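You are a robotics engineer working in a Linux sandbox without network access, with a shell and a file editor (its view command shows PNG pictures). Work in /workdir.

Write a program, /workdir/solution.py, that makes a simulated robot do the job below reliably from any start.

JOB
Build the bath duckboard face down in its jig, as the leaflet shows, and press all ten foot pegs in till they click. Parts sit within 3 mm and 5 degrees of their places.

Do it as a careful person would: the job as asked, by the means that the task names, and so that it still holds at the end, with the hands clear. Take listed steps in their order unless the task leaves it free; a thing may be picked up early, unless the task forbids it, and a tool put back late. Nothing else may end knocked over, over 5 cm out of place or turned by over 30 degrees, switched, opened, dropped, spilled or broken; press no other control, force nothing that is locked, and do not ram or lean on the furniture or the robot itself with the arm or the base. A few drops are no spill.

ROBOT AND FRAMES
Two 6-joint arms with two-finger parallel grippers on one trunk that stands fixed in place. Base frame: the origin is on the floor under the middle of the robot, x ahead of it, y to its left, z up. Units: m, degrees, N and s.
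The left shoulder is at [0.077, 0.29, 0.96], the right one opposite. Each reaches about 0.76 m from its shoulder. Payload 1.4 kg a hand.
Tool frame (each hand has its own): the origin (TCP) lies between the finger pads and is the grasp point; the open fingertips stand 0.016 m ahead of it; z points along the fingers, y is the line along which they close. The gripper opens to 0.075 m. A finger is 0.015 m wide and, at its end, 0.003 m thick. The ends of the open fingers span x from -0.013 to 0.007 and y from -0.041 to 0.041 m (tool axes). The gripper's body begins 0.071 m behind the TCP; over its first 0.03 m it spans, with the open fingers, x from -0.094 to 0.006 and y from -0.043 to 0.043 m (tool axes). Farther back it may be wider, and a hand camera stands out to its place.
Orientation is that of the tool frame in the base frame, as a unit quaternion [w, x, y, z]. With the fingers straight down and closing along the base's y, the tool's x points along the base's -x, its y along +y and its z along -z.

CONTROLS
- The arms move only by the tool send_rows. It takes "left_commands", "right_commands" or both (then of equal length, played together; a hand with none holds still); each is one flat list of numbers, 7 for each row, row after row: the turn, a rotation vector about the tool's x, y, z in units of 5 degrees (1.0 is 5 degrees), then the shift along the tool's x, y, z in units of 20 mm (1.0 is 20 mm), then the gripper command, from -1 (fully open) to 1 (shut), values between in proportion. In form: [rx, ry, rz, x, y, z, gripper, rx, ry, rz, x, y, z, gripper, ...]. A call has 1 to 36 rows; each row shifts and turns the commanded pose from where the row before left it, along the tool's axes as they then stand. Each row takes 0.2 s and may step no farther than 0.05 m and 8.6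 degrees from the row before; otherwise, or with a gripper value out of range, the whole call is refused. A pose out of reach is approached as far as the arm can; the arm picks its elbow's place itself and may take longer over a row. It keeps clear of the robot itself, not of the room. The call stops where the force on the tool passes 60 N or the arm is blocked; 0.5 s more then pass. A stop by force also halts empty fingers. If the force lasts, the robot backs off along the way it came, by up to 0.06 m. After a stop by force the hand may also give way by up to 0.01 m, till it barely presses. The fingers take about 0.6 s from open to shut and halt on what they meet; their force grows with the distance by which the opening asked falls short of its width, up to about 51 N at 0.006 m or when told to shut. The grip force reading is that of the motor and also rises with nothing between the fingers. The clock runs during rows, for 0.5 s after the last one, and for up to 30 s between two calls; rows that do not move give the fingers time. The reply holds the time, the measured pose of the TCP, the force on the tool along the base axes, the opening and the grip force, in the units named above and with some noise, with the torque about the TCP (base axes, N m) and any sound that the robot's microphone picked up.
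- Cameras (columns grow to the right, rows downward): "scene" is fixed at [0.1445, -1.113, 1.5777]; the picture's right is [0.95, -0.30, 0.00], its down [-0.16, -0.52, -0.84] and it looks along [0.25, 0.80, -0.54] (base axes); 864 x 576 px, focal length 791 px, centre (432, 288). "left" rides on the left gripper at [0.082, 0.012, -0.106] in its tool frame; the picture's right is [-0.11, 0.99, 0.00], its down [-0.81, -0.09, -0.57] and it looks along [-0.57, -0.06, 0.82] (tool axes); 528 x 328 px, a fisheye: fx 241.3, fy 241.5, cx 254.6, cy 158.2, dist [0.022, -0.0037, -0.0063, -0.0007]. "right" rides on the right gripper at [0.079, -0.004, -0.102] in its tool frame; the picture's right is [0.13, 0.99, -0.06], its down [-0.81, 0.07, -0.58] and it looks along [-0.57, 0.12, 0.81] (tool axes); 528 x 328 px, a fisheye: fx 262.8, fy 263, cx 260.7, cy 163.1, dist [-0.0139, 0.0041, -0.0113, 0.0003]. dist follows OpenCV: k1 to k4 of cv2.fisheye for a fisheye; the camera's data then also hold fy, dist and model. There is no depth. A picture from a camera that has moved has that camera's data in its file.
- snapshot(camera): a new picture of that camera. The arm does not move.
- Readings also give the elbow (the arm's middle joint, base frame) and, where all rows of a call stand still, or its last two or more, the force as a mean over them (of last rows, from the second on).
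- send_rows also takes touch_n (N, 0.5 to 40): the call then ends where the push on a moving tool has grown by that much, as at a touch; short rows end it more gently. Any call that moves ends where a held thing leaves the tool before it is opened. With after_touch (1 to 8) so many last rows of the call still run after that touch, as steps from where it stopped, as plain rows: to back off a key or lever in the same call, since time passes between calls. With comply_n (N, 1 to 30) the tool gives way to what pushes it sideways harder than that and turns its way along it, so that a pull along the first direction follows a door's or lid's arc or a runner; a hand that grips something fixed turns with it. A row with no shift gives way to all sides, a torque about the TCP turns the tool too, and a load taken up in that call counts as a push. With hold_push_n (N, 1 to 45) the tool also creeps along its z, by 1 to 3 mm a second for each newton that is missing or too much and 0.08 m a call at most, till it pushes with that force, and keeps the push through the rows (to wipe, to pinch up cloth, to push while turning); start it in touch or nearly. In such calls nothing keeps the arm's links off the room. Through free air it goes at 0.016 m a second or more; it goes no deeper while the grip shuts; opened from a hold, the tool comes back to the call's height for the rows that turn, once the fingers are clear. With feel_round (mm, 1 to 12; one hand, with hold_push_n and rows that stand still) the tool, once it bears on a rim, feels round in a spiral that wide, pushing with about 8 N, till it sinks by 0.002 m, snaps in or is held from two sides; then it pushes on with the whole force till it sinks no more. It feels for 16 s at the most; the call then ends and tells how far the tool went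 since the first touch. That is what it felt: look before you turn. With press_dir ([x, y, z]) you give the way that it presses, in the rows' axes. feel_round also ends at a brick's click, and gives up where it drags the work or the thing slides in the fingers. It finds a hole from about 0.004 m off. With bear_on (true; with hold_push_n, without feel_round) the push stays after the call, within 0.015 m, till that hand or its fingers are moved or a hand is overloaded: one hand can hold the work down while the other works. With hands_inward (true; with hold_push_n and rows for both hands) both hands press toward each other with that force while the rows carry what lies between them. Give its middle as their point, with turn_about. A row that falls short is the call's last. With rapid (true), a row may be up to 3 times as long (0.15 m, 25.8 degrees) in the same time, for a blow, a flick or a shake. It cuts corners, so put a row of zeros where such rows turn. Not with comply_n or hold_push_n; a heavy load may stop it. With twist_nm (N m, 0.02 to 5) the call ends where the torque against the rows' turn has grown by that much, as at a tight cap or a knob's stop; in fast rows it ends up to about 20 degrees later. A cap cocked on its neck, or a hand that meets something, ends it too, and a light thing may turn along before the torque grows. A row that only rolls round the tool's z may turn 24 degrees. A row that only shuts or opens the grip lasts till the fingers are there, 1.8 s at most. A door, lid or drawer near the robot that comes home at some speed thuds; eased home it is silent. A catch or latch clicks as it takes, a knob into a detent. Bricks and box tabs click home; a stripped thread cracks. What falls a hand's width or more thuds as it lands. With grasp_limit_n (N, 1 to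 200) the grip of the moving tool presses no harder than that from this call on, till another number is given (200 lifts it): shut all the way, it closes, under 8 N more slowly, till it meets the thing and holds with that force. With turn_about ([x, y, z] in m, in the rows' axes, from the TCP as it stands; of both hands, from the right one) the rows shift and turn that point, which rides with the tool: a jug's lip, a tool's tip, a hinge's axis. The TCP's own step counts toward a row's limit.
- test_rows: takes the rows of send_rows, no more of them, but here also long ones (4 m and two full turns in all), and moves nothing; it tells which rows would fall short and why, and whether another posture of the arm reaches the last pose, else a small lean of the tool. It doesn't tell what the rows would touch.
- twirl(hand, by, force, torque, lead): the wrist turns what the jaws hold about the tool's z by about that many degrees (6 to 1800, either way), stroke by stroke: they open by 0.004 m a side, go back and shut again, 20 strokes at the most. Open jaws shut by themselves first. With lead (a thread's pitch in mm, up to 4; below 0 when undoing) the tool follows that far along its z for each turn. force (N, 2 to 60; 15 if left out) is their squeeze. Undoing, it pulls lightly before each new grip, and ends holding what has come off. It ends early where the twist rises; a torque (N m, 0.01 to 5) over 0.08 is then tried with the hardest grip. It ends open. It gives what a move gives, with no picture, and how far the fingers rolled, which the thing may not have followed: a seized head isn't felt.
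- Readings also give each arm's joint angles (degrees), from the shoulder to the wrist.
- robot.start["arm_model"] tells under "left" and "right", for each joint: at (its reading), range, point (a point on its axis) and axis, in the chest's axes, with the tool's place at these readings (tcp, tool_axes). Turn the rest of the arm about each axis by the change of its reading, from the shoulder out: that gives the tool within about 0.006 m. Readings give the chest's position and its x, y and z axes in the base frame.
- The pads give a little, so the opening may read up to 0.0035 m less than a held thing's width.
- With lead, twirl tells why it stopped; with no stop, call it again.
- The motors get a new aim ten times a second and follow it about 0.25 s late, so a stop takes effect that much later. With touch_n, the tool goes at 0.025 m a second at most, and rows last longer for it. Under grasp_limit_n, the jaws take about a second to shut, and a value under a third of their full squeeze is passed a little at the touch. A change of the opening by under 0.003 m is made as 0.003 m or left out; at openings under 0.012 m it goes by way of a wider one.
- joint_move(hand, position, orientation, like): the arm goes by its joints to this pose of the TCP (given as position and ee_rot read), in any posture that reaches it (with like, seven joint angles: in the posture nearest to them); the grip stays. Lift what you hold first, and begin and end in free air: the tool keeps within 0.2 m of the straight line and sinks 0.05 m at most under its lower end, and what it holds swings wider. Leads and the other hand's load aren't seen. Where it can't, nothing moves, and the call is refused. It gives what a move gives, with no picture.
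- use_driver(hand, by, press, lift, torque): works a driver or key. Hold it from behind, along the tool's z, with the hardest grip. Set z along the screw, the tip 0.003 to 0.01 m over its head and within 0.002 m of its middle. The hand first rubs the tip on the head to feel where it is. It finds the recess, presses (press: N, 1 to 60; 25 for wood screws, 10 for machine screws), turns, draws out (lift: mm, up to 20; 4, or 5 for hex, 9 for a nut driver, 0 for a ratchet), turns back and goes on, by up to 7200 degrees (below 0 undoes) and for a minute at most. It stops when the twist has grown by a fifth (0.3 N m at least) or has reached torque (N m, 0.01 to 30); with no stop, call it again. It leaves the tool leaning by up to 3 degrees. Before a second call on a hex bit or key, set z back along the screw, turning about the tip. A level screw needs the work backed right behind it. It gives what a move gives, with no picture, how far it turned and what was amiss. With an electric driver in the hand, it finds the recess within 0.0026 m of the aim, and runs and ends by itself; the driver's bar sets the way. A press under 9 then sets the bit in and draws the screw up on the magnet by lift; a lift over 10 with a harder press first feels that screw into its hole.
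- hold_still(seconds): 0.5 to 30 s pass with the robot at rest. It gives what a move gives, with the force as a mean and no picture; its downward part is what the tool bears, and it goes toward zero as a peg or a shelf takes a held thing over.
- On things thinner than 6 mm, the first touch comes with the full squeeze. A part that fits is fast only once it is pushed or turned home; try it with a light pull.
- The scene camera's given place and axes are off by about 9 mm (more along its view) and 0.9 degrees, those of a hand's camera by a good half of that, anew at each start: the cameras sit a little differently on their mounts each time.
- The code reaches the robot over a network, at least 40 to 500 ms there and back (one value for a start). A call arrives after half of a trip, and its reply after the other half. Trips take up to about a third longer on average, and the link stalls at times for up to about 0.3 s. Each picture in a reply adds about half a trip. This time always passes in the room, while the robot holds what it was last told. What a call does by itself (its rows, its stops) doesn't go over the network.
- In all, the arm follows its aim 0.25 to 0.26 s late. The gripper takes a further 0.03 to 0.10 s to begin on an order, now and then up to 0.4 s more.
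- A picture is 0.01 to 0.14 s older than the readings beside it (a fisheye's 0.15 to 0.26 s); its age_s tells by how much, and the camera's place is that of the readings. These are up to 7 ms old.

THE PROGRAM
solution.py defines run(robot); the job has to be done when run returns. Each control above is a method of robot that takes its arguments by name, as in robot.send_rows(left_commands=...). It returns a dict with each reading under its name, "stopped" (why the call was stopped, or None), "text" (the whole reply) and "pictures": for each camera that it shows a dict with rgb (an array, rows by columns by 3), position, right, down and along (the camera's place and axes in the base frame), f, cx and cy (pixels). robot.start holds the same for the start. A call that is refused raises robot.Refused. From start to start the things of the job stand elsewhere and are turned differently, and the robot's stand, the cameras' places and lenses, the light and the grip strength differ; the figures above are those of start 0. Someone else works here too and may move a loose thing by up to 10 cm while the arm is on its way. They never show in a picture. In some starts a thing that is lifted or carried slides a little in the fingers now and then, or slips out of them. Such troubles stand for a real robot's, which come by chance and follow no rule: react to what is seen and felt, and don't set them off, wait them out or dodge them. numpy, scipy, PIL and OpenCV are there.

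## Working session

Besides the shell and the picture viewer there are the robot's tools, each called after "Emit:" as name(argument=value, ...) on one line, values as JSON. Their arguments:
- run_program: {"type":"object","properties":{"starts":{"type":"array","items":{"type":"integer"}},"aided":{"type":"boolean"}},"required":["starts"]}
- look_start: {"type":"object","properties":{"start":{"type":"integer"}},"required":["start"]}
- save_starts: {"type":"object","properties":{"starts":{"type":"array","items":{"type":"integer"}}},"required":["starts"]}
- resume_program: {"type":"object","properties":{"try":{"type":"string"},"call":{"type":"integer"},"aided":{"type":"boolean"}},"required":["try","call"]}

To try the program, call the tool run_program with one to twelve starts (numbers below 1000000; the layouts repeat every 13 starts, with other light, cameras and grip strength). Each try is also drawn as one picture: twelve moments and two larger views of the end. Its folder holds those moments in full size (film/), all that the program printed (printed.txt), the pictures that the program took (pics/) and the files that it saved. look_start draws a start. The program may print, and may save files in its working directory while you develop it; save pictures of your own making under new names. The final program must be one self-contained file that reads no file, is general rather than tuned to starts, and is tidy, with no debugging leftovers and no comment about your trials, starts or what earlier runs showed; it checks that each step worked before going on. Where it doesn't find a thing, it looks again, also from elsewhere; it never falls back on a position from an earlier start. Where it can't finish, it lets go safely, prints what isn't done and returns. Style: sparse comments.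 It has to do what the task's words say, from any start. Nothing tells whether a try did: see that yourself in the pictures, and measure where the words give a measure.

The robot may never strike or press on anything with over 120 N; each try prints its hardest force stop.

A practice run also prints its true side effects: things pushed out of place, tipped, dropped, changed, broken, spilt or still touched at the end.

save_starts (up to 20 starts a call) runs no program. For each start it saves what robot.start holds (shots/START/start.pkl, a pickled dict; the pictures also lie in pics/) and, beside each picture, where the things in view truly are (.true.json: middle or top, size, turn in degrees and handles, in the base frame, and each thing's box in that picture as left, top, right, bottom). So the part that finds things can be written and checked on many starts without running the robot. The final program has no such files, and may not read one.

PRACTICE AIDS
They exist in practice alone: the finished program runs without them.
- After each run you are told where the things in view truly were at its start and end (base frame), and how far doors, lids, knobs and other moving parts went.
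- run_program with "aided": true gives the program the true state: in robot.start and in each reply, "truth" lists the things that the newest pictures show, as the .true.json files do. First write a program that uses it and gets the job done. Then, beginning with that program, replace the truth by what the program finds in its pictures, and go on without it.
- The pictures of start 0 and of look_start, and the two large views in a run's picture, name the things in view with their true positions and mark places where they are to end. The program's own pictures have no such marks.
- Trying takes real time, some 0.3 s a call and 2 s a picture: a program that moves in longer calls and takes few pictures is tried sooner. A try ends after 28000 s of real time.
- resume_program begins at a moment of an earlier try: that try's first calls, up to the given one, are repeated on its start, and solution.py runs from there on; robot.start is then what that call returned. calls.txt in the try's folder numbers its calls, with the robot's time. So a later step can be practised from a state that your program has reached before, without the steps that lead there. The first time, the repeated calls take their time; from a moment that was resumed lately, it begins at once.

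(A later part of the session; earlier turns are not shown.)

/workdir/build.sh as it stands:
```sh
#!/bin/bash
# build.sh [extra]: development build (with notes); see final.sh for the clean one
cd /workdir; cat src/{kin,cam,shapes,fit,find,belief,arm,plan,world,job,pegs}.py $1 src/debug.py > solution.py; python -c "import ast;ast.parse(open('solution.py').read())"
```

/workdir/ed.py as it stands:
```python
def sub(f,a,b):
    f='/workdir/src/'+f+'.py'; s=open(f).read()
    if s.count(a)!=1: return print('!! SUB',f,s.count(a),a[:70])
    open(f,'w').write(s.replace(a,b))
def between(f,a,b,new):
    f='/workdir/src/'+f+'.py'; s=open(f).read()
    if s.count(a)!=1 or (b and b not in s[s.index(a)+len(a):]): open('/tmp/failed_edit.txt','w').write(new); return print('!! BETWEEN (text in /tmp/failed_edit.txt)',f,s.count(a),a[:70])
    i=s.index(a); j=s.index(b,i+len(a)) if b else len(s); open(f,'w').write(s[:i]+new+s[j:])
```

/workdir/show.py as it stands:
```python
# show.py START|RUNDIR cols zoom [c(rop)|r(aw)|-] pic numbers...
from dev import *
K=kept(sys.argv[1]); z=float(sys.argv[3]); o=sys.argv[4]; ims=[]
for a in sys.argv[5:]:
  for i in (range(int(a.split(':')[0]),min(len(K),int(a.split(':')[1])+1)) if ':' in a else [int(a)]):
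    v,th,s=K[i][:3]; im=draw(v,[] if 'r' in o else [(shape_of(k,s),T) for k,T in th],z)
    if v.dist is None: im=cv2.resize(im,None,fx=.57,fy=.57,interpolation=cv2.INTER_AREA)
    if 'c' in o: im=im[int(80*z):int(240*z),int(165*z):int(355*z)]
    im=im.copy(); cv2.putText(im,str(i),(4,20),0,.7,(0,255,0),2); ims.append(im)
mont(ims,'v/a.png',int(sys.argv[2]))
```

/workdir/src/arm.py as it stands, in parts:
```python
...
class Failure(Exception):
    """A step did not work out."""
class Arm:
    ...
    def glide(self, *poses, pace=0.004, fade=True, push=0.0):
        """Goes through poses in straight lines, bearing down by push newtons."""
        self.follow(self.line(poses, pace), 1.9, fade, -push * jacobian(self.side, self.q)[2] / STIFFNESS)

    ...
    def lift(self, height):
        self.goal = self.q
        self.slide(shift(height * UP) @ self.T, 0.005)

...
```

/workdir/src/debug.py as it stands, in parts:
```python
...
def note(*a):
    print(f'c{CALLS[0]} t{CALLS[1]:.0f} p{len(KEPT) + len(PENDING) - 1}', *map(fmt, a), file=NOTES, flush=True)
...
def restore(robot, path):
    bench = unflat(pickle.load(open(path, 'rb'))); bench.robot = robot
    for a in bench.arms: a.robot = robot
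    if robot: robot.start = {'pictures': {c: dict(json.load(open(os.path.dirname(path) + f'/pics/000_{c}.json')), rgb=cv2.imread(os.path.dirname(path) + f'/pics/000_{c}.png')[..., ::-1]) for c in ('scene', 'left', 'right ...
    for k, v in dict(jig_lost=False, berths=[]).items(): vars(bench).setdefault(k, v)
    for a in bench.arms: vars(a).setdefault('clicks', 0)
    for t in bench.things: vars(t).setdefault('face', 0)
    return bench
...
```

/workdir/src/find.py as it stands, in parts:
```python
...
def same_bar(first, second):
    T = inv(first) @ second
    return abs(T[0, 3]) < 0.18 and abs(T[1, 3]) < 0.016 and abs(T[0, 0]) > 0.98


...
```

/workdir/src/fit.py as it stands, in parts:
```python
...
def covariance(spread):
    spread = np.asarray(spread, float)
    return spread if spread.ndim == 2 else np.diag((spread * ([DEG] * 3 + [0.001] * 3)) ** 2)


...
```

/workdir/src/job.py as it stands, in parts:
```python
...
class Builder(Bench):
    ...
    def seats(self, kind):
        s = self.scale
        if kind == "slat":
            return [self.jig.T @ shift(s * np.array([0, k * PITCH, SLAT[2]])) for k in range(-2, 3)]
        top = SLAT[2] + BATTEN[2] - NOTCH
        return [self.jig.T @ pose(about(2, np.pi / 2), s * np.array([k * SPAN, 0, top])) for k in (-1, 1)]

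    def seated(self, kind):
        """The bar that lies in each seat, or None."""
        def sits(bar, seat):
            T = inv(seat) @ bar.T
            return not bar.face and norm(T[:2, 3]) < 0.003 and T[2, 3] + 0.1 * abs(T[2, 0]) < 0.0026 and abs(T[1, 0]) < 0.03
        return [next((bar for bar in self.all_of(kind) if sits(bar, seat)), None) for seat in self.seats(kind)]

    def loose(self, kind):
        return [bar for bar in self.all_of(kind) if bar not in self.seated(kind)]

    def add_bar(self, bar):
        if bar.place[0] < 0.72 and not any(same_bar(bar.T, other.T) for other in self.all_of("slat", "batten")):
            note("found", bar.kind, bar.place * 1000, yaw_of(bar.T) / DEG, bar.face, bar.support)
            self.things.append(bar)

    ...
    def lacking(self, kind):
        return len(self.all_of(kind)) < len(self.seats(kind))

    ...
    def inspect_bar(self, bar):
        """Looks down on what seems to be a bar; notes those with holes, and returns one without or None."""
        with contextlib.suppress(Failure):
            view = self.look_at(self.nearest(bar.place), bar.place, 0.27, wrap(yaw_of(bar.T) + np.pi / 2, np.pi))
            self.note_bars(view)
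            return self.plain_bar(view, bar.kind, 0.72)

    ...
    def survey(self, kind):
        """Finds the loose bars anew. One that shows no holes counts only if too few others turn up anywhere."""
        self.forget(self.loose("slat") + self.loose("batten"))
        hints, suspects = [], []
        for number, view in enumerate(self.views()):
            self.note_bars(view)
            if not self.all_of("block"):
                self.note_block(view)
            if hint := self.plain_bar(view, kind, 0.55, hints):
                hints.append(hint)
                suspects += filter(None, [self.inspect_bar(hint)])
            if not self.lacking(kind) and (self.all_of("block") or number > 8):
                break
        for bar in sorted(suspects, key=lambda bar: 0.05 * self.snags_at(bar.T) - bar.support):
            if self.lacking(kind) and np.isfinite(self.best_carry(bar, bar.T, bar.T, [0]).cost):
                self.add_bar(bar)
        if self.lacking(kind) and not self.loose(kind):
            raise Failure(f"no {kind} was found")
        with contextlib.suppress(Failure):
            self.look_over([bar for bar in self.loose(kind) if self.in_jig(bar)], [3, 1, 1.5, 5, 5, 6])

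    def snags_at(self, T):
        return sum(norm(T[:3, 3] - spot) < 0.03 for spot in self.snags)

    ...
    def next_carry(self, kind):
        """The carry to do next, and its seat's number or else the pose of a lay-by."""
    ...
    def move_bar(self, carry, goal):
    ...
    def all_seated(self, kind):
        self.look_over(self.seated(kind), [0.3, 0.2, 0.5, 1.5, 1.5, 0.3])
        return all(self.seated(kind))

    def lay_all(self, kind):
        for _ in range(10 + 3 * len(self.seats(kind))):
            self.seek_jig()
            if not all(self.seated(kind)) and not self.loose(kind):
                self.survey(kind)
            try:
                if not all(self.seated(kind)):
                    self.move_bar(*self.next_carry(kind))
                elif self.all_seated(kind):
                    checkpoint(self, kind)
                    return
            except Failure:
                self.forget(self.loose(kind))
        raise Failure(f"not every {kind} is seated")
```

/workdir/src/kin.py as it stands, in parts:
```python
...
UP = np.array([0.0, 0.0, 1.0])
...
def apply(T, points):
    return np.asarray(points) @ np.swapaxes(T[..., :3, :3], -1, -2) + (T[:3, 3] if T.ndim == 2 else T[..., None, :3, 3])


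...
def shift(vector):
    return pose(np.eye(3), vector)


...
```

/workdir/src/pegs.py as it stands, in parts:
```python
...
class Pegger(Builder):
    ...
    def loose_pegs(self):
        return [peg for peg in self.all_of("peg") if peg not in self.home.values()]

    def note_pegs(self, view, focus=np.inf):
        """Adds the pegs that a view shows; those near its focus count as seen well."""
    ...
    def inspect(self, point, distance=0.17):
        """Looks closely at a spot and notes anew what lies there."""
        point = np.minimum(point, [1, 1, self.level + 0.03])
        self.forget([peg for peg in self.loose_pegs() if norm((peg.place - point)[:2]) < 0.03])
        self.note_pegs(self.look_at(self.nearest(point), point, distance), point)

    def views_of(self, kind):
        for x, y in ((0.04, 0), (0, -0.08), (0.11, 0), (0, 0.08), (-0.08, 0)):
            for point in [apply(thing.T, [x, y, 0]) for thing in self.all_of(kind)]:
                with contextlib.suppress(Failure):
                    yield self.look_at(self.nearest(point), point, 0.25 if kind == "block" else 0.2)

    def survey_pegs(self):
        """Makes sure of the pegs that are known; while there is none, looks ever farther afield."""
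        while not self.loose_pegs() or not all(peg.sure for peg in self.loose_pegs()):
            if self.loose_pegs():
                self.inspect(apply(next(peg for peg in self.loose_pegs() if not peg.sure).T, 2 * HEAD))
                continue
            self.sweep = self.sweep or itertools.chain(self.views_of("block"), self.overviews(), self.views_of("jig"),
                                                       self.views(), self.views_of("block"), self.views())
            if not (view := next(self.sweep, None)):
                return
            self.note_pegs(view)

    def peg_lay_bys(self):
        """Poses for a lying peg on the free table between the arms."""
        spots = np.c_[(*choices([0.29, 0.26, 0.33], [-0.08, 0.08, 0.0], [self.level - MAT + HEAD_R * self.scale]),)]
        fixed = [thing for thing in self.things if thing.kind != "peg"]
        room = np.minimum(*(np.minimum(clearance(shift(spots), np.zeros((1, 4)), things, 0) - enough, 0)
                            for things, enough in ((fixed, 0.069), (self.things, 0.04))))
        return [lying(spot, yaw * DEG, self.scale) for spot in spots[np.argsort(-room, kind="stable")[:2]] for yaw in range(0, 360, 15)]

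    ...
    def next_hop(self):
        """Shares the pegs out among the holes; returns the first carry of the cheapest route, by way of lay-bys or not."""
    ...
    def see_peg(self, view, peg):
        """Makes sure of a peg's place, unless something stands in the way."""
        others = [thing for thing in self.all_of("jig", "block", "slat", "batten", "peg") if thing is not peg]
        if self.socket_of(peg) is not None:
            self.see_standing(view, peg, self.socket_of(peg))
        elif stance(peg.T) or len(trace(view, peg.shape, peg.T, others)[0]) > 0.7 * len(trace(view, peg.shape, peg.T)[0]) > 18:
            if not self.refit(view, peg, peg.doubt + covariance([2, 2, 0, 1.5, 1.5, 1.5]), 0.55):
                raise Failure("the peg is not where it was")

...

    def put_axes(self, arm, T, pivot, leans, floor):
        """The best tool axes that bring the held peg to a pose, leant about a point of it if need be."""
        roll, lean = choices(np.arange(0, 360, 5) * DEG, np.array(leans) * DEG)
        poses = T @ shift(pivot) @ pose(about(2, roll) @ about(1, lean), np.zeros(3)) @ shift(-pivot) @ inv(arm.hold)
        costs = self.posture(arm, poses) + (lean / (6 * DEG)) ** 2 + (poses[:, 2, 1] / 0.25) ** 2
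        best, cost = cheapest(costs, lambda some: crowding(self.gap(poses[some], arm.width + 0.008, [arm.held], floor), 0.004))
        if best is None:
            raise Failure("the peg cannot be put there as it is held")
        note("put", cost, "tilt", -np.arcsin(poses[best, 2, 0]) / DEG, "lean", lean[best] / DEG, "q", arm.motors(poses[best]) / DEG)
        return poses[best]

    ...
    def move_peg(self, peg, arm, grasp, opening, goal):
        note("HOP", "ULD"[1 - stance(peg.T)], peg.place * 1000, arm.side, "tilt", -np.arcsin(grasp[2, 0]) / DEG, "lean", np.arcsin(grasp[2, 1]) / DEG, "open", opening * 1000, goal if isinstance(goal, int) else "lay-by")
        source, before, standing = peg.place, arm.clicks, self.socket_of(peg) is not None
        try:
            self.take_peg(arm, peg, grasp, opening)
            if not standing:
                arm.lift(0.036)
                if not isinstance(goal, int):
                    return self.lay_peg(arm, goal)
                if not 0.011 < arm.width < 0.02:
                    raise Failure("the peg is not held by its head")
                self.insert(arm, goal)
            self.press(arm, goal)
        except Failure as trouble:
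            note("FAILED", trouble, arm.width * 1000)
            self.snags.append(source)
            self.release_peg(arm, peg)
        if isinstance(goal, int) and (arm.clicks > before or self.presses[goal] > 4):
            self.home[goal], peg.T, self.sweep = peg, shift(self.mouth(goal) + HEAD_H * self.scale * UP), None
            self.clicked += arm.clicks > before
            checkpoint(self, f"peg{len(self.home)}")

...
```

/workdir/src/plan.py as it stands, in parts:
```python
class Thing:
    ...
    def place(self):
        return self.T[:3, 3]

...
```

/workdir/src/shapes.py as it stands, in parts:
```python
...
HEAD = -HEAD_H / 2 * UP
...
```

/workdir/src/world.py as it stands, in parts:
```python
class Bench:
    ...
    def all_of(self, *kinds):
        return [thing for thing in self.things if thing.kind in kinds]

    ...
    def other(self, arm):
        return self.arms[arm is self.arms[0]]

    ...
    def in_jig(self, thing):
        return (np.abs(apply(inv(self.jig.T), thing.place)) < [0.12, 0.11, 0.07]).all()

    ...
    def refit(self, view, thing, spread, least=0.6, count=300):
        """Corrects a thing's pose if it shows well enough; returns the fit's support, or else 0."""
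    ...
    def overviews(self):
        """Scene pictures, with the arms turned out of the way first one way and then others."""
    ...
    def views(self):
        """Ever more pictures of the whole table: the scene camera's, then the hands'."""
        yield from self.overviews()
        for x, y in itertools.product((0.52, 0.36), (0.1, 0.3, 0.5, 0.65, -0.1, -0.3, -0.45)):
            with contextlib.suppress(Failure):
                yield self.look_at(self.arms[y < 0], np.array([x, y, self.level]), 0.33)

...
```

View /workdir/v/a.png

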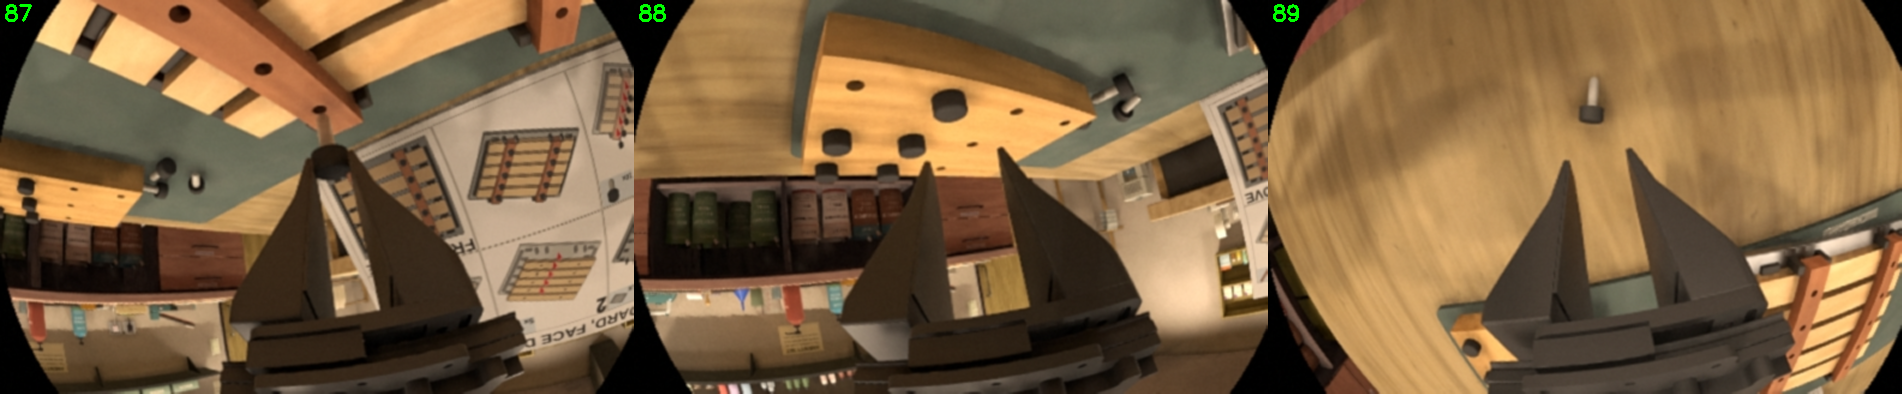

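```bash
cd /workdir && python show.py 047_start148 3 1.25 - 84 127 128 && cp v/a.png v/b.png && python show.py 047_start150 3 1.25 - 137 138 139 && python - <<'E'
import cv2,numpy as np
a,b=cv2.imread('v/b.png'),cv2.imread('v/a.png'); w=max(a.shape[1],b.shape[1]); f=lambda x:np.pad(x,((0,0),(0,w-x.shape[1]),(0,0)))
cv2.imwrite('v/c.png',np.vstack([f(a),f(b)])); print('ok')
E
awk '$1>="c508" && $1<="c519" && length($1)==4' runs/047_start148/notes.txt | grep -v slack | cut -c1-130; awk '$1>="c499" && $1<="c505" && length($1)==4' runs/047_start150/notes.txt | grep -v slack| cut -c1-130
```

```text
ok
c508 t1623 p125   jig right 0.00 0 [0.00 0.00 0.00 0.00 0.00 0.00] 0.00
c508 t1623 p126   refit peg 0.00 0 [0.00 0.00 0.00 0.00 0.00 0.00]
c508 t1623 p126 FAILED the peg is not where it was 20.10
c512 t1634 p126   jig right 0.00 0 [0.00 0.00 0.00 0.00 0.00 0.00] 0.00
c512 t1634 p127   refit block 0.24 9 [-0.00 0.01 -1.6 -2.2 -4.0 0.03]
c512 t1634 p127 routes [14.5]
c512 t1634 p127 HOP L [556.6 133.7 752.3] left tilt 20.00 lean 0.00 open 32.00 lay-by
c516 t1656 p127   jig left 0.00 0 [0.00 0.00 0.00 0.00 0.00 0.00] 0.00
c516 t1656 p128   refit peg 0.63 33 [0.34 0.96 0.00 -1.3 0.05 -0.01]
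c518 t1662 p128 at grasp [0.20 -1.0 0.03 -12.0 -0.91 -21.4] dz 24.23
c518 t1662 p128 FAILED the hand did not get to the peg 32.30
c499 t1556 p136   jig left 0.42 5 [-0.05 -0.03 0.05 0.67 -0.22 0.36] 0.27
c499 t1556 p137   refit block 0.00 0 [0.00 0.00 0.00 0.00 0.00 0.00]
c499 t1556 p137 found peg L [646.3 21.7 753.1] [-1.00 0.05 -0.02] 0.78 43
c499 t1556 p137 routes [21.4]
c499 t1556 p137 HOP L [651.3 21.4 753.2] left tilt 39.53 lean -8.00 open 32.00 lay-by
c501 t1567 p137   jig left 0.00 0 [0.00 0.00 0.00 0.00 0.00 0.00] 0.00
c501 t1567 p138   refit peg 0.36 20 [2.8 -2.9 0.00 4.3 -3.1 1.3]
c501 t1567 p138 FAILED the peg is not where it was 31.50
c505 t1578 p138   jig left 0.56 5 [0.08 0.05 -0.07 -1.1 0.36 -0.60] 0.74
c505 t1578 p139   refit block 0.00 0 [0.00 0.00 0.00 0.00 0.00 0.00]
c505 t1578 p139 found peg L [644.1 19.6 752.4] [-1.00 0.04 -0.02] 0.87 48
c505 t1578 p139 routes [27.6]
c505 t1578 p139 HOP L [649.1 19.4 752.5] left tilt 45.00 lean 0.00 open 32.00 lay-by
```

View /workdir/v/c.png

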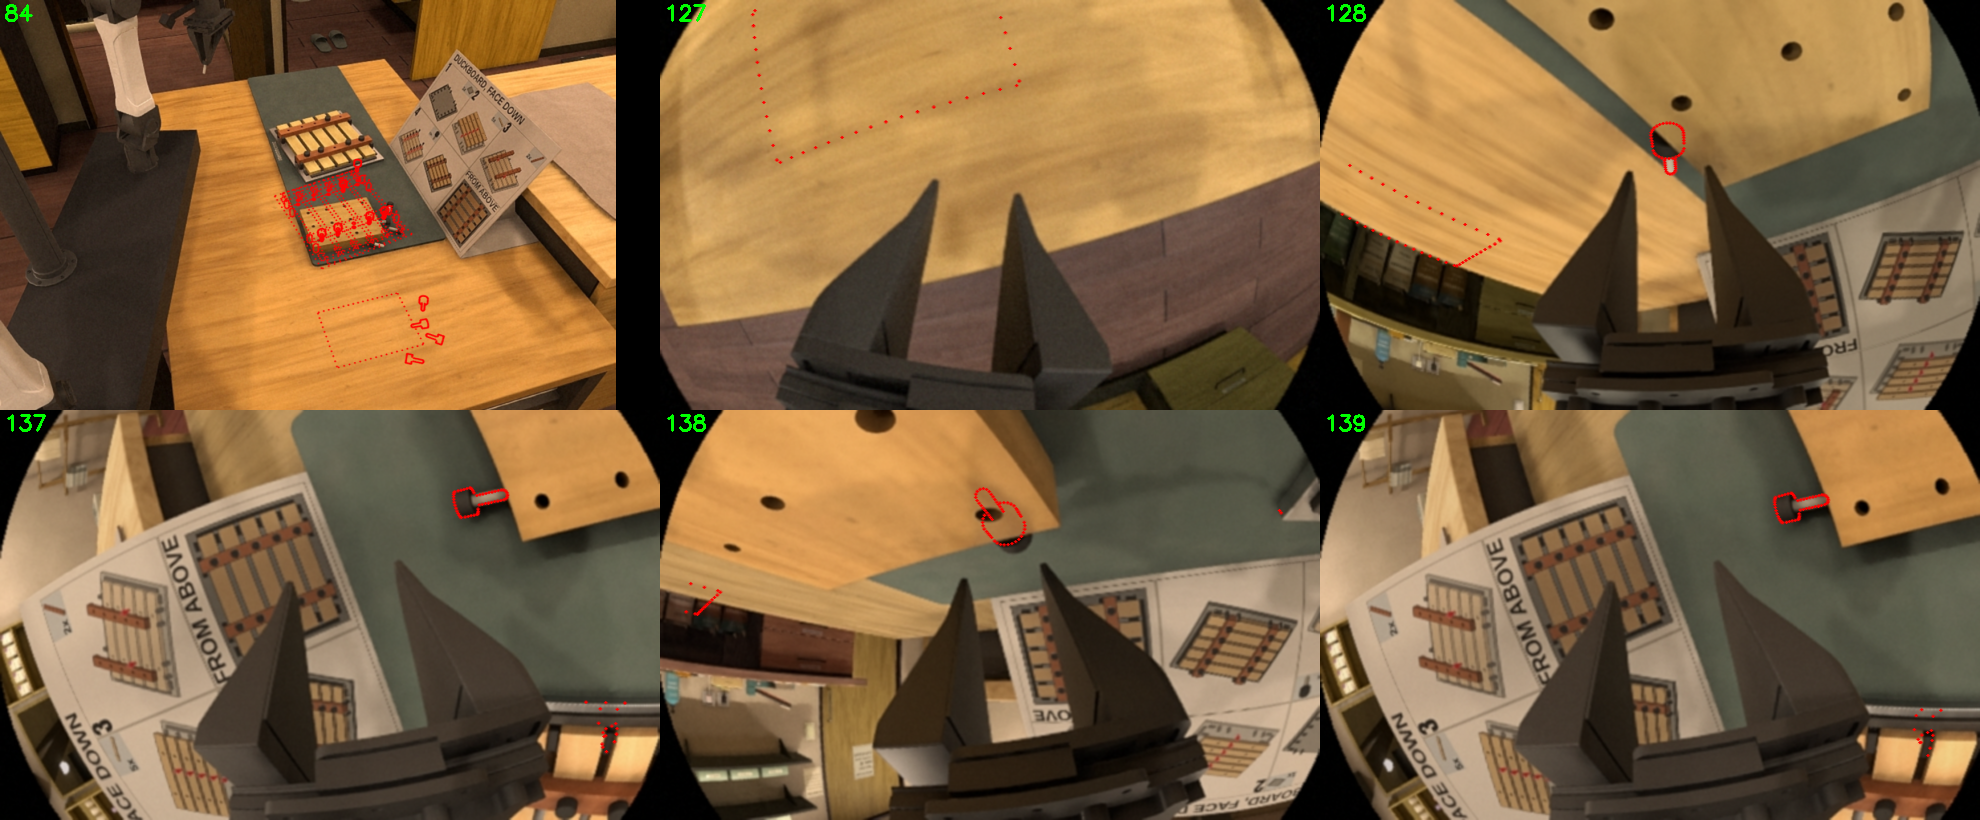

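```bash
cd /workdir
cat > e5.py <<'E'
from ed import *
sub('pegs','''    def put_axes(self''','''    def draw_out(self, arm):
        """Lifts the held peg clear; a dither frees one that binds in the block."""
        start = arm.T
        arm.lift(0.036)
        for height in (0.036, 0.045, 0.06, 0.0):
            note("drawn", (arm.T - start)[:3, 3] * 1000)
            if (arm.T - start)[2, 3] > 0.029:
                return
            arm.glide(shift(height * UP) @ start)
        arm.held = None
        raise Failure("the peg sticks fast")

    def put_axes(self''')
sub('pegs','''                arm.lift(0.036)
                if not isinstance''','''                self.draw_out(arm)
                if not isinstance''')
between('pegs','''    def survey_pegs(self):''','''    def peg_lay_bys(self)''','''    def survey_pegs(self):
        """Makes sure of the pegs that are known; while none of them is promising, looks ever farther afield."""
        while True:
            if doubtful := [peg for peg in self.loose_pegs() if not peg.sure]:
                self.inspect(apply(doubtful[0].T, 2 * HEAD))
                continue
            if any(self.snags_at(peg.T) < 2 for peg in self.loose_pegs()):
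                return
            self.sweep = self.sweep or itertools.chain(self.views_of("block"), self.overviews(), self.views_of("jig"),
                                                       self.views(), self.views_of("block"), self.views())
            if not (view := next(self.sweep, None)):
                return
            self.note_pegs(view)

''')
sub('pegs','''            if not self.refit(view, peg, peg.doubt + covariance([2, 2, 0, 1.5, 1.5, 1.5]), 0.55):''','''            if not self.refit(view, peg, peg.doubt + covariance([2, 2, 0, 1.5, 1.5, 1.5]), 0.55) and self.snags_at(peg.T) < 2:''')
sub('job','''            if not all(self.seated(kind)) and not self.loose(kind):
                self.survey(kind)
            try:
                if not all(self.seated(kind)):
                    self.move_bar(*self.next_carry(kind))
                elif self.all_seated(kind):''','''            if not all(self.seated(kind)) and not self.loose(kind):
                self.survey(kind)
                continue
            try:
                if not all(self.seated(kind)):
                    self.move_bar(*self.next_carry(kind))
                elif self.all_seated(kind):''')
sub('job','for _ in range(10 + 3 * len(self.seats(kind))):','for _ in range(20 + 4 * len(self.seats(kind))):')
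sub('job','''        if bar.place[0] < 0.72 and not any(same_bar(bar.T, other.T) for other in self.all_of("slat", "batten")):
''','''        sunk = self.in_jig(bar) and bar.place[2] < self.seats(bar.kind)[0][2, 3] - 0.012
        known = any(same_bar(bar.T, other.T) for other in self.all_of("slat", "batten"))
        if self.lacking(bar.kind) and bar.place[0] < 0.72 and not sunk and not known:
''')
sub('job','''                suspects += filter(None, [self.inspect_bar(hint)])
''','''                suspects += filter(None, [self.inspect_bar(hint)])
                if suspects and suspects[-1].support > 0.95 + 0.02 * self.snags_at(suspects[-1].T):
                    self.add_bar(suspects.pop())
''')
sub('job','One that shows no holes counts only if too few others turn up anywhere.','A doubtful one without holes counts only if too few others turn up anywhere.')
E
python e5.py; cat > src/x23.py <<'E'


def run(robot):
    job = restore(robot, '/workdir/runs/047_start150/peg1.pkl')
    for _ in range(3):
        job.move_peg(*job.next_hop())
    print(job.clicked)
E
./build.sh src/x23.py; python show.py 047_start153 2 1.7 r 56 60 && echo ok
```

```text
ok
```

Emit:
resume_program(try="047_start150", call=235)

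```text
start 150: the program ran to its end; ended at 864 s after 92 calls; force stops 0; side effects: the hand isn't clear of db foot1; picture: runs/048_start150/film.png
truly, at the start (base frame, m): duckboard jig middle [0.534, 0.099, 0.764], turned -95.0 degrees; cypress slat middle [0.525, 0.31, 0.755], turned 6.0 degrees; cypress slat middle [0.511, 0.364, 0.755], turned -178.0 degrees; cypress slat middle [0.519, 0.418, 0.755], turned -175.0 degrees; cypress slat middle [0.506, 0.483, 0.755], turned -3.0 degrees; cypress slat middle [0.424, 0.529, 0.755], turned -2.0 degrees; notched batten middle [0.286, -0.043, 0.749], turned -54.0 degrees; notched batten middle [0.535, -0.102, 0.757], turned 96.0 degrees; foot peg middle [0.415, -0.186, 0.767], turned -77.0 degrees; foot peg middle [0.438, -0.22, 0.768], turned -88.0 degrees; foot peg middle [0.44, -0.267, 0.768], turned 126.0 degrees; foot peg middle [0.481, -0.172, 0.768], turned 11.0 degrees; foot peg middle [0.483, -0.219, 0.768], turned 98.0 degrees; foot peg middle [0.485, -0.265, 0.768], turned -119.0 degrees; foot peg middle [0.64, -0.14, 0.757], turned 122.0 degrees; foot peg middle [0.608, -0.176, 0.757], turned 176.0 degrees
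truly, at the end (base frame, m): duckboard jig middle [0.533, 0.1, 0.764], turned -95.0 degrees; cypress slat middle [0.491, 0.103, 0.765], turned -95.0 degrees; cypress slat middle [0.575, 0.096, 0.765], turned -95.0 degrees; cypress slat middle [0.45, 0.107, 0.765], turned 85.0 degrees; cypress slat middle [0.533, 0.1, 0.765], turned -95.0 degrees; cypress slat middle [0.616, 0.092, 0.765], turned 85.0 degrees; notched batten middle [0.538, 0.164, 0.777], turned 85.0 degrees; notched batten middle [0.527, 0.035, 0.777], turned 85.0 degrees; foot peg middle [0.61, 0.028, 0.78], turned -42.0 degrees; foot peg middle [0.444, 0.042, 0.78], turned -68.0 degrees; foot peg middle [0.622, 0.156, 0.78], turned 44.0 degrees; foot peg middle [0.569, 0.031, 0.781], turned 116.0 degrees; foot peg middle [0.639, -0.14, 0.757], turned -148.0 degrees; foot peg middle [0.608, -0.177, 0.757], turned -94.0 degrees; foot peg middle [0.6, -0.138, 0.757], turned -8.0 degrees; duckboard kit board middle [0.561, 0.128, 0.757], turned -88.0 degrees
4
```

```bash
cd /workdir && python sm.py 048 150; grep -E "HOP|grasp|drawn|ASTRAY|try|deeper|hold" runs/048_start150/notes.txt | cut -c1-130
```

```text
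== 150 
 c0 p-1 Ul t40 l0 o32>5 w15 x10 snap15 z-1.4 | c55 p4 Ur t35 l0 o32>3 w15 x1 snap24 z-0.4 | c76 p7 Ur t20 l0 o32>0 w15 x1 snap15 z0.1
c0 t0 p-1 HOP U [474.2 -169.6 784.2] left tilt 40.00 lean 0.00 open 32.00 5
c4 t653 p0 at grasp [0.01 -0.30 0.04 -1.7 -1.00 -1.3] dz 2.12
c5 t655 p0 hold [6.5 0.00 16.6] 40.61
c6 t657 p0 drawn [0.48 1.6 5.6]
c7 t660 p0 drawn [-0.15 1.3 33.6]
c9 t666 p1 hold [6.1 0.11 17.2] 41.10
c11 t670 p2 hold [6.3 -0.01 17.1] 42.41
c12 t672 p2 try [0.00 0.00] [1.0 0.00] above [-1.4 1.6 6.2] landed [1.6 -0.06 -3.7]
c13 t673 p2 deeper [0.25 -0.28 -5.7]
c16 t679 p2 try [-2.0 0.00] [1.0 -0.04] above [-2.0 0.64 7.5] landed [-3.0 -0.14 -3.6]
c17 t681 p2 deeper [-3.5 -1.5 -5.3]
c20 t687 p2 try [-1.0 0.00] [1.0 -0.12] above [-2.3 0.96 8.1] landed [-0.97 -0.90 -3.9]
c21 t688 p2 deeper [-2.4 -2.2 -5.9]
c24 t694 p2 try [3.0 0.00] [1.0 -0.66] above [1.6 0.41 7.8] landed [4.3 0.18 -3.3]
c25 t696 p2 deeper [3.1 -2.0 -5.8]
c28 t700 p3 hold [6.3 -0.02 17.1] 43.01
c29 t702 p3 try [-1.0 1.0] [1.0 -0.55] above [-1.5 1.2 7.1] landed [-1.4 1.7 -3.4]
c30 t704 p3 deeper [-2.9 1.9 -5.6]
c33 t710 p3 try [1.0 1.0] [1.0 -0.12] above [-0.56 2.0 6.7] landed [2.2 0.95 -3.3]
c34 t712 p3 deeper [0.91 0.53 -5.6]
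c37 t718 p3 try [1.5 -1.5] [1.0 -0.15] above [0.73 0.02 6.1] landed [2.2 -0.90 -3.4]
c38 t719 p3 deeper [0.85 -0.25 -5.7]
c41 t725 p3 try [-4.5 0.00] [1.0 0.22] above [-5.3 -1.8 5.8] landed [-4.0 0.38 -3.6]
c42 t727 p3 deeper [-5.3 -0.08 -5.5]
c45 t731 p4 hold [6.4 -0.00 17.1] 43.29
c46 t734 p4 try [-1.5 0.00] [1.0 0.44] above [-2.2 0.03 8.1] landed [-0.92 0.01 -3.1]
c47 t735 p4 deeper [-2.4 -0.08 -5.7]
c50 t741 p4 try [-3.0 -2.0] [1.0 0.45] above [-3.7 -2.0 7.0] landed [-2.6 -2.0 -5.1]
c51 t743 p4 deeper [-5.0 -1.9 -11.8]
c55 t751 p4 HOP U [476.5 -216.3 784.2] right tilt 35.00 lean 0.00 open 32.00 3
c61 t781 p5 at grasp [-0.02 0.20 -0.14 -1.2 0.70 0.13] dz 0.61
c62 t783 p5 hold [5.4 0.00 14.8] 40.37
c63 t785 p5 drawn [1.1 0.24 37.4]
c65 t791 p6 hold [4.7 0.02 15.5] 39.30
c67 t795 p7 hold [4.8 0.16 15.6] 38.88
c68 t797 p7 try [0.00 0.00] [1.0 0.00] above [0.52 0.11 5.5] landed [0.07 0.18 -5.9]
c69 t799 p7 deeper [-1.7 0.12 -10.2]
c76 t817 p7 HOP U [430.8 -218.5 784.3] right tilt 20.00 lean 0.00 open 32.00 0
c80 t837 p8 at grasp [-0.01 0.21 -0.07 0.11 0.97 -0.20] dz 0.15
c81 t839 p8 hold [2.7 0.00 16.0] 19.91
c82 t841 p8 drawn [0.13 -0.32 35.7]
c84 t848 p9 hold [1.6 -0.00 15.0] 20.76
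c86 t852 p10 hold [1.6 -0.00 15.0] 20.76
c87 t854 p10 try [0.00 0.00] [1.0 0.00] above [-1.0 -0.14 4.8] landed [0.31 0.55 -5.1]
c88 t856 p10 deeper [-0.68 0.86 -9.5]
```

View /workdir/v/a.png

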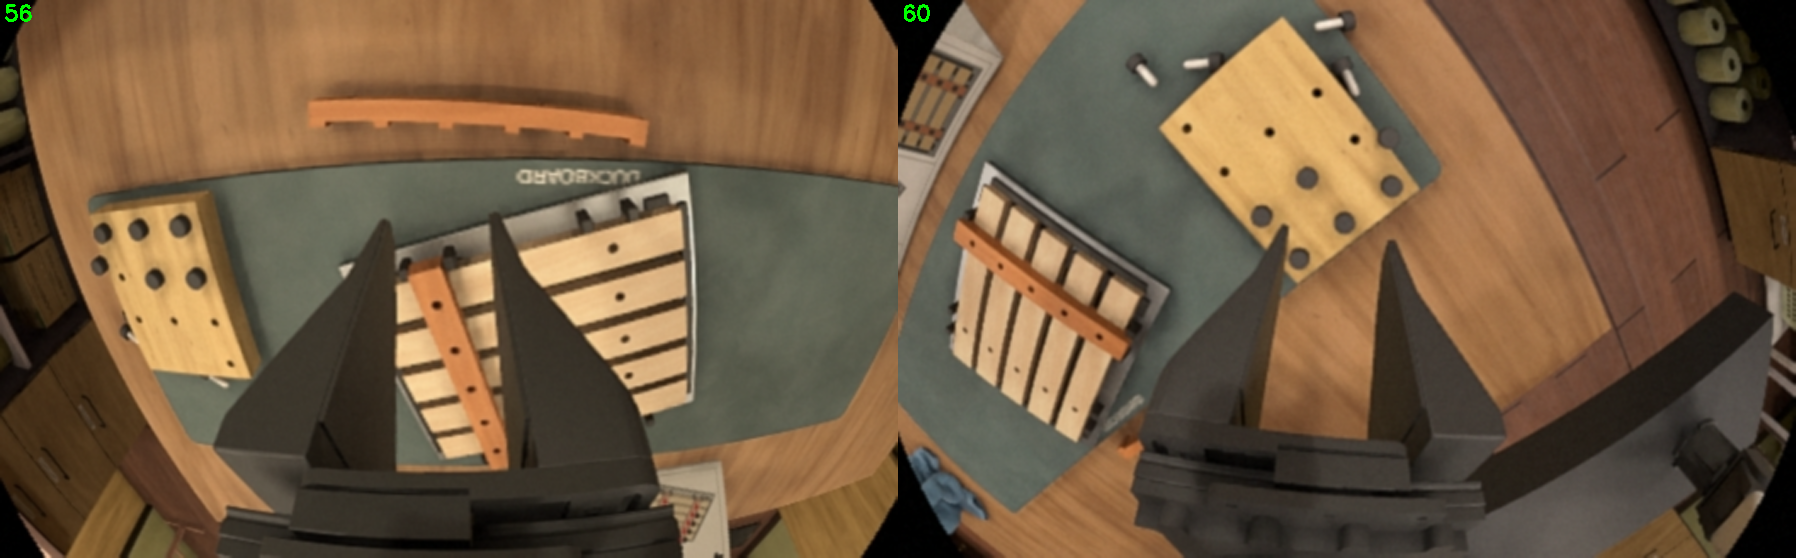

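```bash
cd /workdir; python sm.py 047 145 146 147 149 151 | sed -E 's/ l0 o32//g; s/ p[0-9]+ / /g' | cut -c1-1200
```

```text
== 145 MOVED  | c48 s0r 6 m3 z-0.2 | c67 s1l 0 FAILED it is not where it was 49.00 
 c75 s1l 0.45 | c87 s1r 2 m2 z-0.4 | c106 s2l 1 | c119 s2r 0 m2 z-0.2 | c135 s3l 3 m5 z-0.5 | c156 s4l 1 m5 z-0.1 | c178 b1r 1 m5 z0.2 | c202 b0r 0 m4 z0.1 | c236 Lr t15>lay-by w14 | c254 Lr t20>lay-by w14 | c272 Ll t-30>1 w14 x2 snap15 z-0.2 | c291 Lr t20>lay-by w14 | c307 Ll t-35>0 w14 x3 snap15 z-0.2 | c330 Ur t20>9 w14 x2 snap15 z-0.3 | c350 Ur t20>8 w14 x1 snap15 z-0.2 | c366 Ur t20>3 w14 x1 snap19 z-2.3 | c384 Ur t20>7 w14 x1 snap15 z-2.4 | c400 Ur t20>6 w14 x1 snap19 z-0.9 | c417 Lr t-35>5 w14 x1 snap19 z-1.4 | c435 Ur t20>4 w14 x2 snap19 z-1.6 | c462 Lr t0>lay-by w14 | c479 Ll t-35>2 w14 x1 snap15 z-0.1
== 146 MOVED  | c52 s4l 6 m3 z-0.8 | c69 s3l 3 m4 z0.5 | c87 s2l 1 m2 z0.5 | c101 s1l 0 m3 z-0.7 | c117 s0l 0 m2 z-0.2 | c133 b1r 1 m3 z-0.2 | c152 b0r 3 m2 z0.4 | c182 Ur t40>4 w14 x1 snap15 z0.2 | c200 Ur t35>3 w14 x1 snap15 z0.7 | c216 Ur t25>2 w14 x1 snap19 z-0.9 | c233 Ur t20>0 w14 x1 snap22 z-1.7 | c251 Ur t20>1 w14 x1 snap19 z-1.1 | c268 Ur t30>5 w14 x1 snap15 z-1.2 | c284 Ur t35>6 w14 x1 snap19 z-0.2 | c301 Lr t40 l0 o20>lay-by w5 | c316 Ll t-35>9 w14 x1 snap19 z-0.3 | c334 Lr t20>lay-by w15 | c351 Ll t-35>7 w14 x4 snap15 z0.3 | c378 Lr t15 l-8 o32>lay-by w14 | c395 Ll t-35>8 w14 x2 snap19 z0.1
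== 147 MOVED  | c54 s4l 0 m2 z-0.5 | c69 s3l 0 m2 z-0.4 | c83 s2l 0 m2 z-0.2 | c97 s1l 0 m3 z-0.1 | c113 s0l 0 m5 z-0.1 | c135 b1l 1 m2 z0.1 | c150 b0l 1 m2 z0.4 | c185 Ur t20>5 w14 x2 snap15 z-0.1 | c205 Ul t25>1 w14 x1 snap15 z0.0 | c223 Ur t30>6 w14 x1 snap15 z-0.7 | c241 Ul t35>0 w14 x1 snapNone z0.7 | c261 Ur t35>7 w14 x9 snap15 z1.0 | c310 Lr t20>lay-by w14 | c325 Ll t-35>3 w14 x2 snap19 z0.1 | c347 Lr t40>lay-by w14 | c365 Ll t-35>4 w14 x1 snap19 z0.3 | c384 Lr t20 l-8 o20>lay-by w5 | c401 Ll t-35>2 w14 x2 snap19 z-0.0 | c423 Lr t38 l16 o32>lay-by w15 | c439 Lr t-35>9 w14 x1 snap15 z-0.2 | c455 Lr t30 l-8 o46>lay-by w5 | c469 Lr t-35>8 w14 x1 snap15 z-0.5
== 149 MOVED  | c51 s4l 2 m2 z-0.4 | c66 s3l 1 m3 z-0.4 | c82 s2l 0 m4 z-0.0 | c100 s1l 0 m2 z-0.3 | c114 s0l 0 m2 z-0.2 | c130 b1r 1 m4 z0.5 | c153 b0l 2 m4 z-0.1 | c193 Ur t20>1 w14 x1 snap24 z1.3 | c212 Ur t20>0 w14 x2 snap19 z-1.1 | c233 Ur t30>2 w14 x1 snap24 z-1.6 | c252 Ul t30>6 w14 x1 snap24 z-0.2 | c273 Ur t35>3 w14 x1 snap24 z-1.6 | c294 Ur t35>5 w14 x1 snap24 z2.7 | c313 Lr t20>lay-by w14 | c327 Lr t-35>4 w14 x1 snap22 z0.2 | c345 Lr t20>lay-by w14 | c360 Lr t30>lay-by w14 | c377 Lr t-35 l8 o32>7 w14 x4 snap24 z-0.2 | c441 Ll t-30>9 w14 x2 snap24 z0.3 | c511 Ll t-25>8 w14 x2 snap22 z0.5
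== 151 MOVED  | c67 s4l 0 STOP stopped in row 10 (left hand): the held thing left FAILED stopped in row 10 (left hand): the held thing left 
 c131 s4l 0.36 m2 z-0.6 | c145 s3l 0 m2 z-0.6 | c159 s2l 0 m2 z-0.5 | c173 s1l 0 m2 z-0.6 | c189 s0l inf | c192 s0l 0 m2 z-0.3 | c209 b1l 0 m3 z-1.0 | c230 b0l 0 m2 z0.2 | c264 Ul t20>3 w14 x3 snap22 z-1.2 | c292 Ul t25>5 w14 x2 snap24 z-1.9 | c315 Ur t30>1 w14 x2 snap24 z-2.2 | c341 Ul t30>9 w14 x1 snap24 z-0.7 | c363 Ul t35>8 w14 x3 snap24 z-0.7 | c391 Ur t35>2 w14 x4 snap24 z-1.9 | c425 Lr t45>0 w14 MOVED  FAILED the peg did not go into its hole 15.00 
 c506 Lr t15>lay-by w15 | c519 Lr t-35>4 w14 x6 snap27 z2.1 | c556 Lr t30>lay-by w15 | c571 Ll t-35>6 w14 x1 snap24 z0.6 | c593 Ll t35>lay-by FAILED the peg is not where it was 33.00 
 c604 Lr t35 l-8 o32>lay-by w15 | c621 Ll t-35>7 w14 x3 snap22 z0.1 | c647 Lr t40>lay-by w14 | c667 Ll t-35>0 w14 x1 snapNone z5.8 | c688 Ur t20>0 w15 x0 snap24 z-1.0
```

```bash
cd /workdir && ls runs | tail -3 && grep -c "draw_out" src/pegs.py && grep -nE "found|plain|plan|FAILED|MOVED| block" runs/047_start151/notes.txt | sed -n '1,52p' | cut -c1-100
```

```text
047_start151
047_start153
048_start150
2
1:c0 t0 p-1 MOVED
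24:c53 t197 p18 found slat [427.8 459.4 750.6] 10.56 0 1.00
25:c53 t197 p18 found slat [411.6 519.7 750.6] 11.71 0 1.00
26:c53 t197 p18 found slat [430.2 412.2 750.6] 9.66 0 1.00
27:c53 t197 p18 found slat [407.1 582.8 750.8] 7.75 0 1.00
28:c53 t197 p18 found slat [437.6 355.5 750.8] 14.81 0 1.00
29:c53 t197 p18 found batten [487.0 -14.4 750.0] 10.26 0 1.00
30:c53 t197 p18 block 0.37 40 [771.5 49.4 749.8] -85.77
32:c55 t204 p19 found batten [289.7 30.3 750.4] 85.02 0 1.00
33:c55 t204 p19 block 0.50 23 [368.2 -192.3 760.2] -81.56
35:c57 t214 p20 block 0.34 32 [762.7 97.3 777.3] -83.00
37:c59 t220 p21 block 0.25 29 [758.0 350.9 764.1] 111.30
39:c61 t226 p22 block 0.00 3 [444.6 465.3 762.6] -79.57
42:c63 t232 p23 block 0.21 11 [462.3 584.1 761.1] -80.26
45:c67 t249 p24 block 0.83 45 [482.4 -145.9 769.3] 7.98
46:c67 t249 p24 plan slat 4 left 0.36 0 tilt -10.00 along 0.00 roll 0.00 face 0
53:c74 t277 p25 FAILED stopped in row 10 (left hand): the held thing left the tool; the commanded po
55:c79 t289 p26 found slat [411.2 520.1 751.3] 11.68 0 1.00
56:c79 t289 p26 found slat [430.2 412.3 750.8] 9.68 0 1.00
57:c79 t289 p26 found slat [406.7 583.2 751.2] 7.75 0 1.00
58:c79 t289 p26 found slat [521.6 359.8 753.4] 27.93 0 1.00
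59:c79 t289 p26 found batten [485.6 -12.2 752.0] 9.58 0 1.00
60:c79 t289 p26 plain slat 2 0.96 [659.2 153.5 758.6] 98.69
62:c82 t301 p27 plain slat 1 0.79 [481.0 293.1 758.9] 4.04
64:c84 t308 p28 found batten [289.7 30.3 750.8] 85.04 0 1.00
65:c84 t308 p28 plain slat 2 0.76 [630.5 350.7 761.2] 96.84
67:c87 t318 p29 plain slat 2 0.80 [653.5 287.2 775.9] 97.43
69:c89 t324 p30 plain slat 1 0.57 [471.9 286.2 766.5] 4.17
71:c91 t330 p31 plain slat 2 0.87 [662.9 154.2 764.4] 97.64
73:c93 t336 p32 plain slat 1 0.29 [442.1 362.8 760.0] 15.04
76:c95 t342 p33 plain slat 1 0.24 [439.9 379.4 751.8] 14.95
79:c97 t347 p34 plain slat 2 0.25 [338.7 358.9 746.5] 13.71
82:c101 t364 p35 plain slat 1 0.00 [779.8 65.9 759.3] 26.53
85:c103 t370 p36 plain slat 2 0.08 [490.6 -278.1 759.9] 20.22
88:c105 t375 p37 plain slat 2 0.59 [499.5 -380.8 770.0] 7.53
91:c107 t381 p38 plain slat 2 0.36 [515.5 -303.1 762.7] 7.91
93:c111 t396 p39 plain slat 1 0.86 [499.2 57.1 750.4] 4.14
95:c114 t407 p40 plain slat 1 0.86 [500.1 56.3 746.0] 4.08
97:c116 t414 p41 plain slat 1 0.28 [456.8 367.9 760.2] 14.75
100:c118 t420 p42 plain slat 1 0.41 [411.6 607.0 750.4] 8.03
103:c120 t427 p43 plain slat 1 0.10 [285.0 721.1 754.5] 8.23
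105:c124 t442 p44 plain slat 2 0.33 [182.6 -591.3 760.4] 68.86
108:c126 t449 p45 plain slat 2 0.30 [195.4 -618.0 745.7] 10.43
111:c128 t455 p46 plain slat 1 0.00 [344.2 -373.6 758.4] 7.33
112:c128 t455 p46 found slat [481.0 293.1 758.9] 4.04 1 0.79
115:c131 t469 p47 plan slat 4 left 0.36 0 tilt -10.00 along 0.00 roll 0.00 face 0
131:c145 t506 p52 plan slat 3 left 0.14 0 tilt 0.00 along 0.00 roll 0.00 face 0
148:c159 t546 p57 plan slat 2 left 0.13 0 tilt 0.00 along 0.00 roll 0.00 face 0
165:c173 t585 p62 plan slat 1 left 0.13 0 tilt 0.00 along 0.00 roll 0.00 face 0
184:c189 t628 p68 plan slat 0 left inf 0 tilt -23.97 along -0.07 roll 0.00 face 1
186:c192 t639 p69 found slat [437.4 355.6 751.3] 14.85 0 1.00
187:c192 t639 p69 found batten [485.7 -12.1 752.3] 9.61 0 1.00
```

```bash
cd /workdir && awk '$1>="c345" && $1<="c512" && length($1)==4' runs/047_start149/notes.txt | grep -E "laid|found|HOP" | cut -c1-120; awk '$1>="c425" && $1<="c456" && length($1)==4' runs/047_start151/notes.txt | grep -vE "slack|put" | cut -c1-120 | head -40
```

```text
c345 t1043 p94 HOP L [529.4 -323.7 740.3] right tilt 20.00 lean 0.00 open 32.00 lay-by
c353 t1074 p95 laid [-3.0 1.5 0.51] [286.9 81.8 737.6] [0.00 1.00 -0.00]
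c360 t1096 p96 HOP L [625.8 -204.7 744.4] right tilt 30.00 lean 0.00 open 32.00 lay-by
c370 t1139 p97 laid [4.7 8.0 0.09] [295.0 88.5 737.4] [0.26 0.97 0.03]
c377 t1162 p98 HOP L [643.3 -156.3 742.5] right tilt -34.61 lean 8.00 open 32.00 7
c422 t1290 p107 found peg L [260.0 60.5 741.1] [-0.63 0.76 0.15] 0.96 54
c422 t1290 p107 found peg L [294.3 91.2 740.1] [0.17 0.99 0.03] 0.91 50
c429 t1317 p110 found peg L [260.0 60.4 741.1] [-0.63 0.76 0.15] 0.96 54
c429 t1317 p110 found peg L [294.3 91.2 740.2] [0.17 0.99 0.03] 0.91 50
c429 t1317 p110 found peg L [455.1 -477.9 742.8] [-0.93 -0.35 -0.08] 0.78 47
c434 t1336 p112 found peg L [294.0 86.3 738.1] [0.27 0.95 -0.16] 0.97 58
c434 t1336 p112 found peg L [261.9 55.0 739.3] [-0.71 0.70 -0.01] 0.92 55
c441 t1370 p114 HOP L [292.6 81.5 738.8] left tilt -30.00 lean 0.00 open 32.00 9
c479 t1490 p123 found peg L [264.4 68.4 741.5] [-0.52 0.86 -0.01] 0.88 49
c479 t1490 p123 found peg L [455.1 -478.0 742.9] [-0.93 -0.36 -0.08] 0.78 47
c488 t1529 p126 found peg L [264.4 68.4 741.5] [-0.51 0.86 -0.01] 0.89 50
c488 t1529 p126 found peg L [455.1 -478.0 743.0] [-0.93 -0.35 -0.08] 0.80 48
c507 t1605 p133 found peg L [269.8 65.3 741.5] [-0.34 0.94 0.05] 0.85 47
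c507 t1605 p133 found peg L [589.1 201.4 769.2] [-0.05 1.00 0.03] 0.66 31
c509 t1614 p134 found peg L [266.1 63.1 738.8] [-0.57 0.79 -0.23] 0.92 55
c511 t1622 p135 HOP L [268.9 59.1 739.9] left tilt -25.00 lean 0.00 open 32.00 8
c425 t1323 p115 CHECKPOINT peg6
c425 t1323 p115 routes [10.9 6.4 10.3 10.4]
c425 t1323 p115 HOP L [551.2 -285.6 741.2] right tilt 45.00 lean 0.00 open 32.00 0
c427 t1339 p115   jig right 0.34 29 [0.11 0.13 0.23 -1.2 -2.0 1.7] 1.61
c427 t1339 p116   refit peg 1.00 36 [0.08 3.1 0.00 0.55 1.5 -1.2]
c429 t1345 p116 at grasp [0.05 -0.27 -0.16 -1.1 -0.39 0.88] dz 0.15
c430 t1347 p116 closed 14.30
c430 t1347 p116 hold [-1.8 0.00 13.8] -30.80
c434 t1359 p116   jig right 0.54 79 [0.86 0.14 0.03 -0.78 6.3 2.5] 16.60
c434 t1359 p117   refit peg 1.00 10 [0.05 -0.28 -0.00 -1.1 0.16 0.02]
c434 t1359 p117   refit batten 0.64 30 [-0.00 -0.00 0.07 0.01 0.32 0.02]
c434 t1359 p117 MOVED
c437 t1370 p117   jig scene 0.73 141 [-0.01 0.04 0.04 0.52 -0.48 0.07] 1.55
c441 t1384 p118   jig right 0.54 80 [0.74 0.32 0.18 -2.1 4.8 2.6] 14.80
c441 t1384 p119   refit peg 1.00 11 [0.09 -0.61 0.00 -1.2 0.17 0.02]
c441 t1384 p119   refit batten 0.60 28 [0.00 -0.00 0.08 0.28 1.2 0.03]
c441 t1384 p119 hold [-1.8 0.00 13.8] -30.80
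c443 t1388 p119   jig right 0.56 67 [0.64 0.12 -0.02 -0.50 4.8 1.9] 11.54
c443 t1388 p120   refit peg 1.00 10 [0.02 0.42 -0.00 -0.95 0.07 -0.08]
c443 t1388 p120   refit peg 1.00 11 [0.10 -0.46 0.00 -1.2 0.26 -0.05]
c443 t1388 p120   refit batten 0.68 34 [-0.00 -0.00 0.02 0.27 -0.05 0.02]
c443 t1388 p120 hold [-1.8 0.00 13.8] -30.80
c444 t1391 p120 try [0.00 0.00] [1.0 0.00] above [0.72 -1.1 6.7] landed [2.9 -1.7 -0.02]
c447 t1397 p120 try [0.00 0.50] [1.0 -1.0] above [4.1 0.16 14.7] landed [2.7 0.68 -1.4]
c450 t1402 p120 try [-2.0 0.00] [1.0 -0.93] above [0.23 -0.89 8.1] landed [0.22 -0.33 -1.0]
c453 t1408 p120 try [-3.5 0.50] [1.0 -1.1] above [-0.63 2.0 13.9] landed [-4.2 1.2 -4.6]
c454 t1410 p120 deeper [-5.6 -1.5 -6.6]
```

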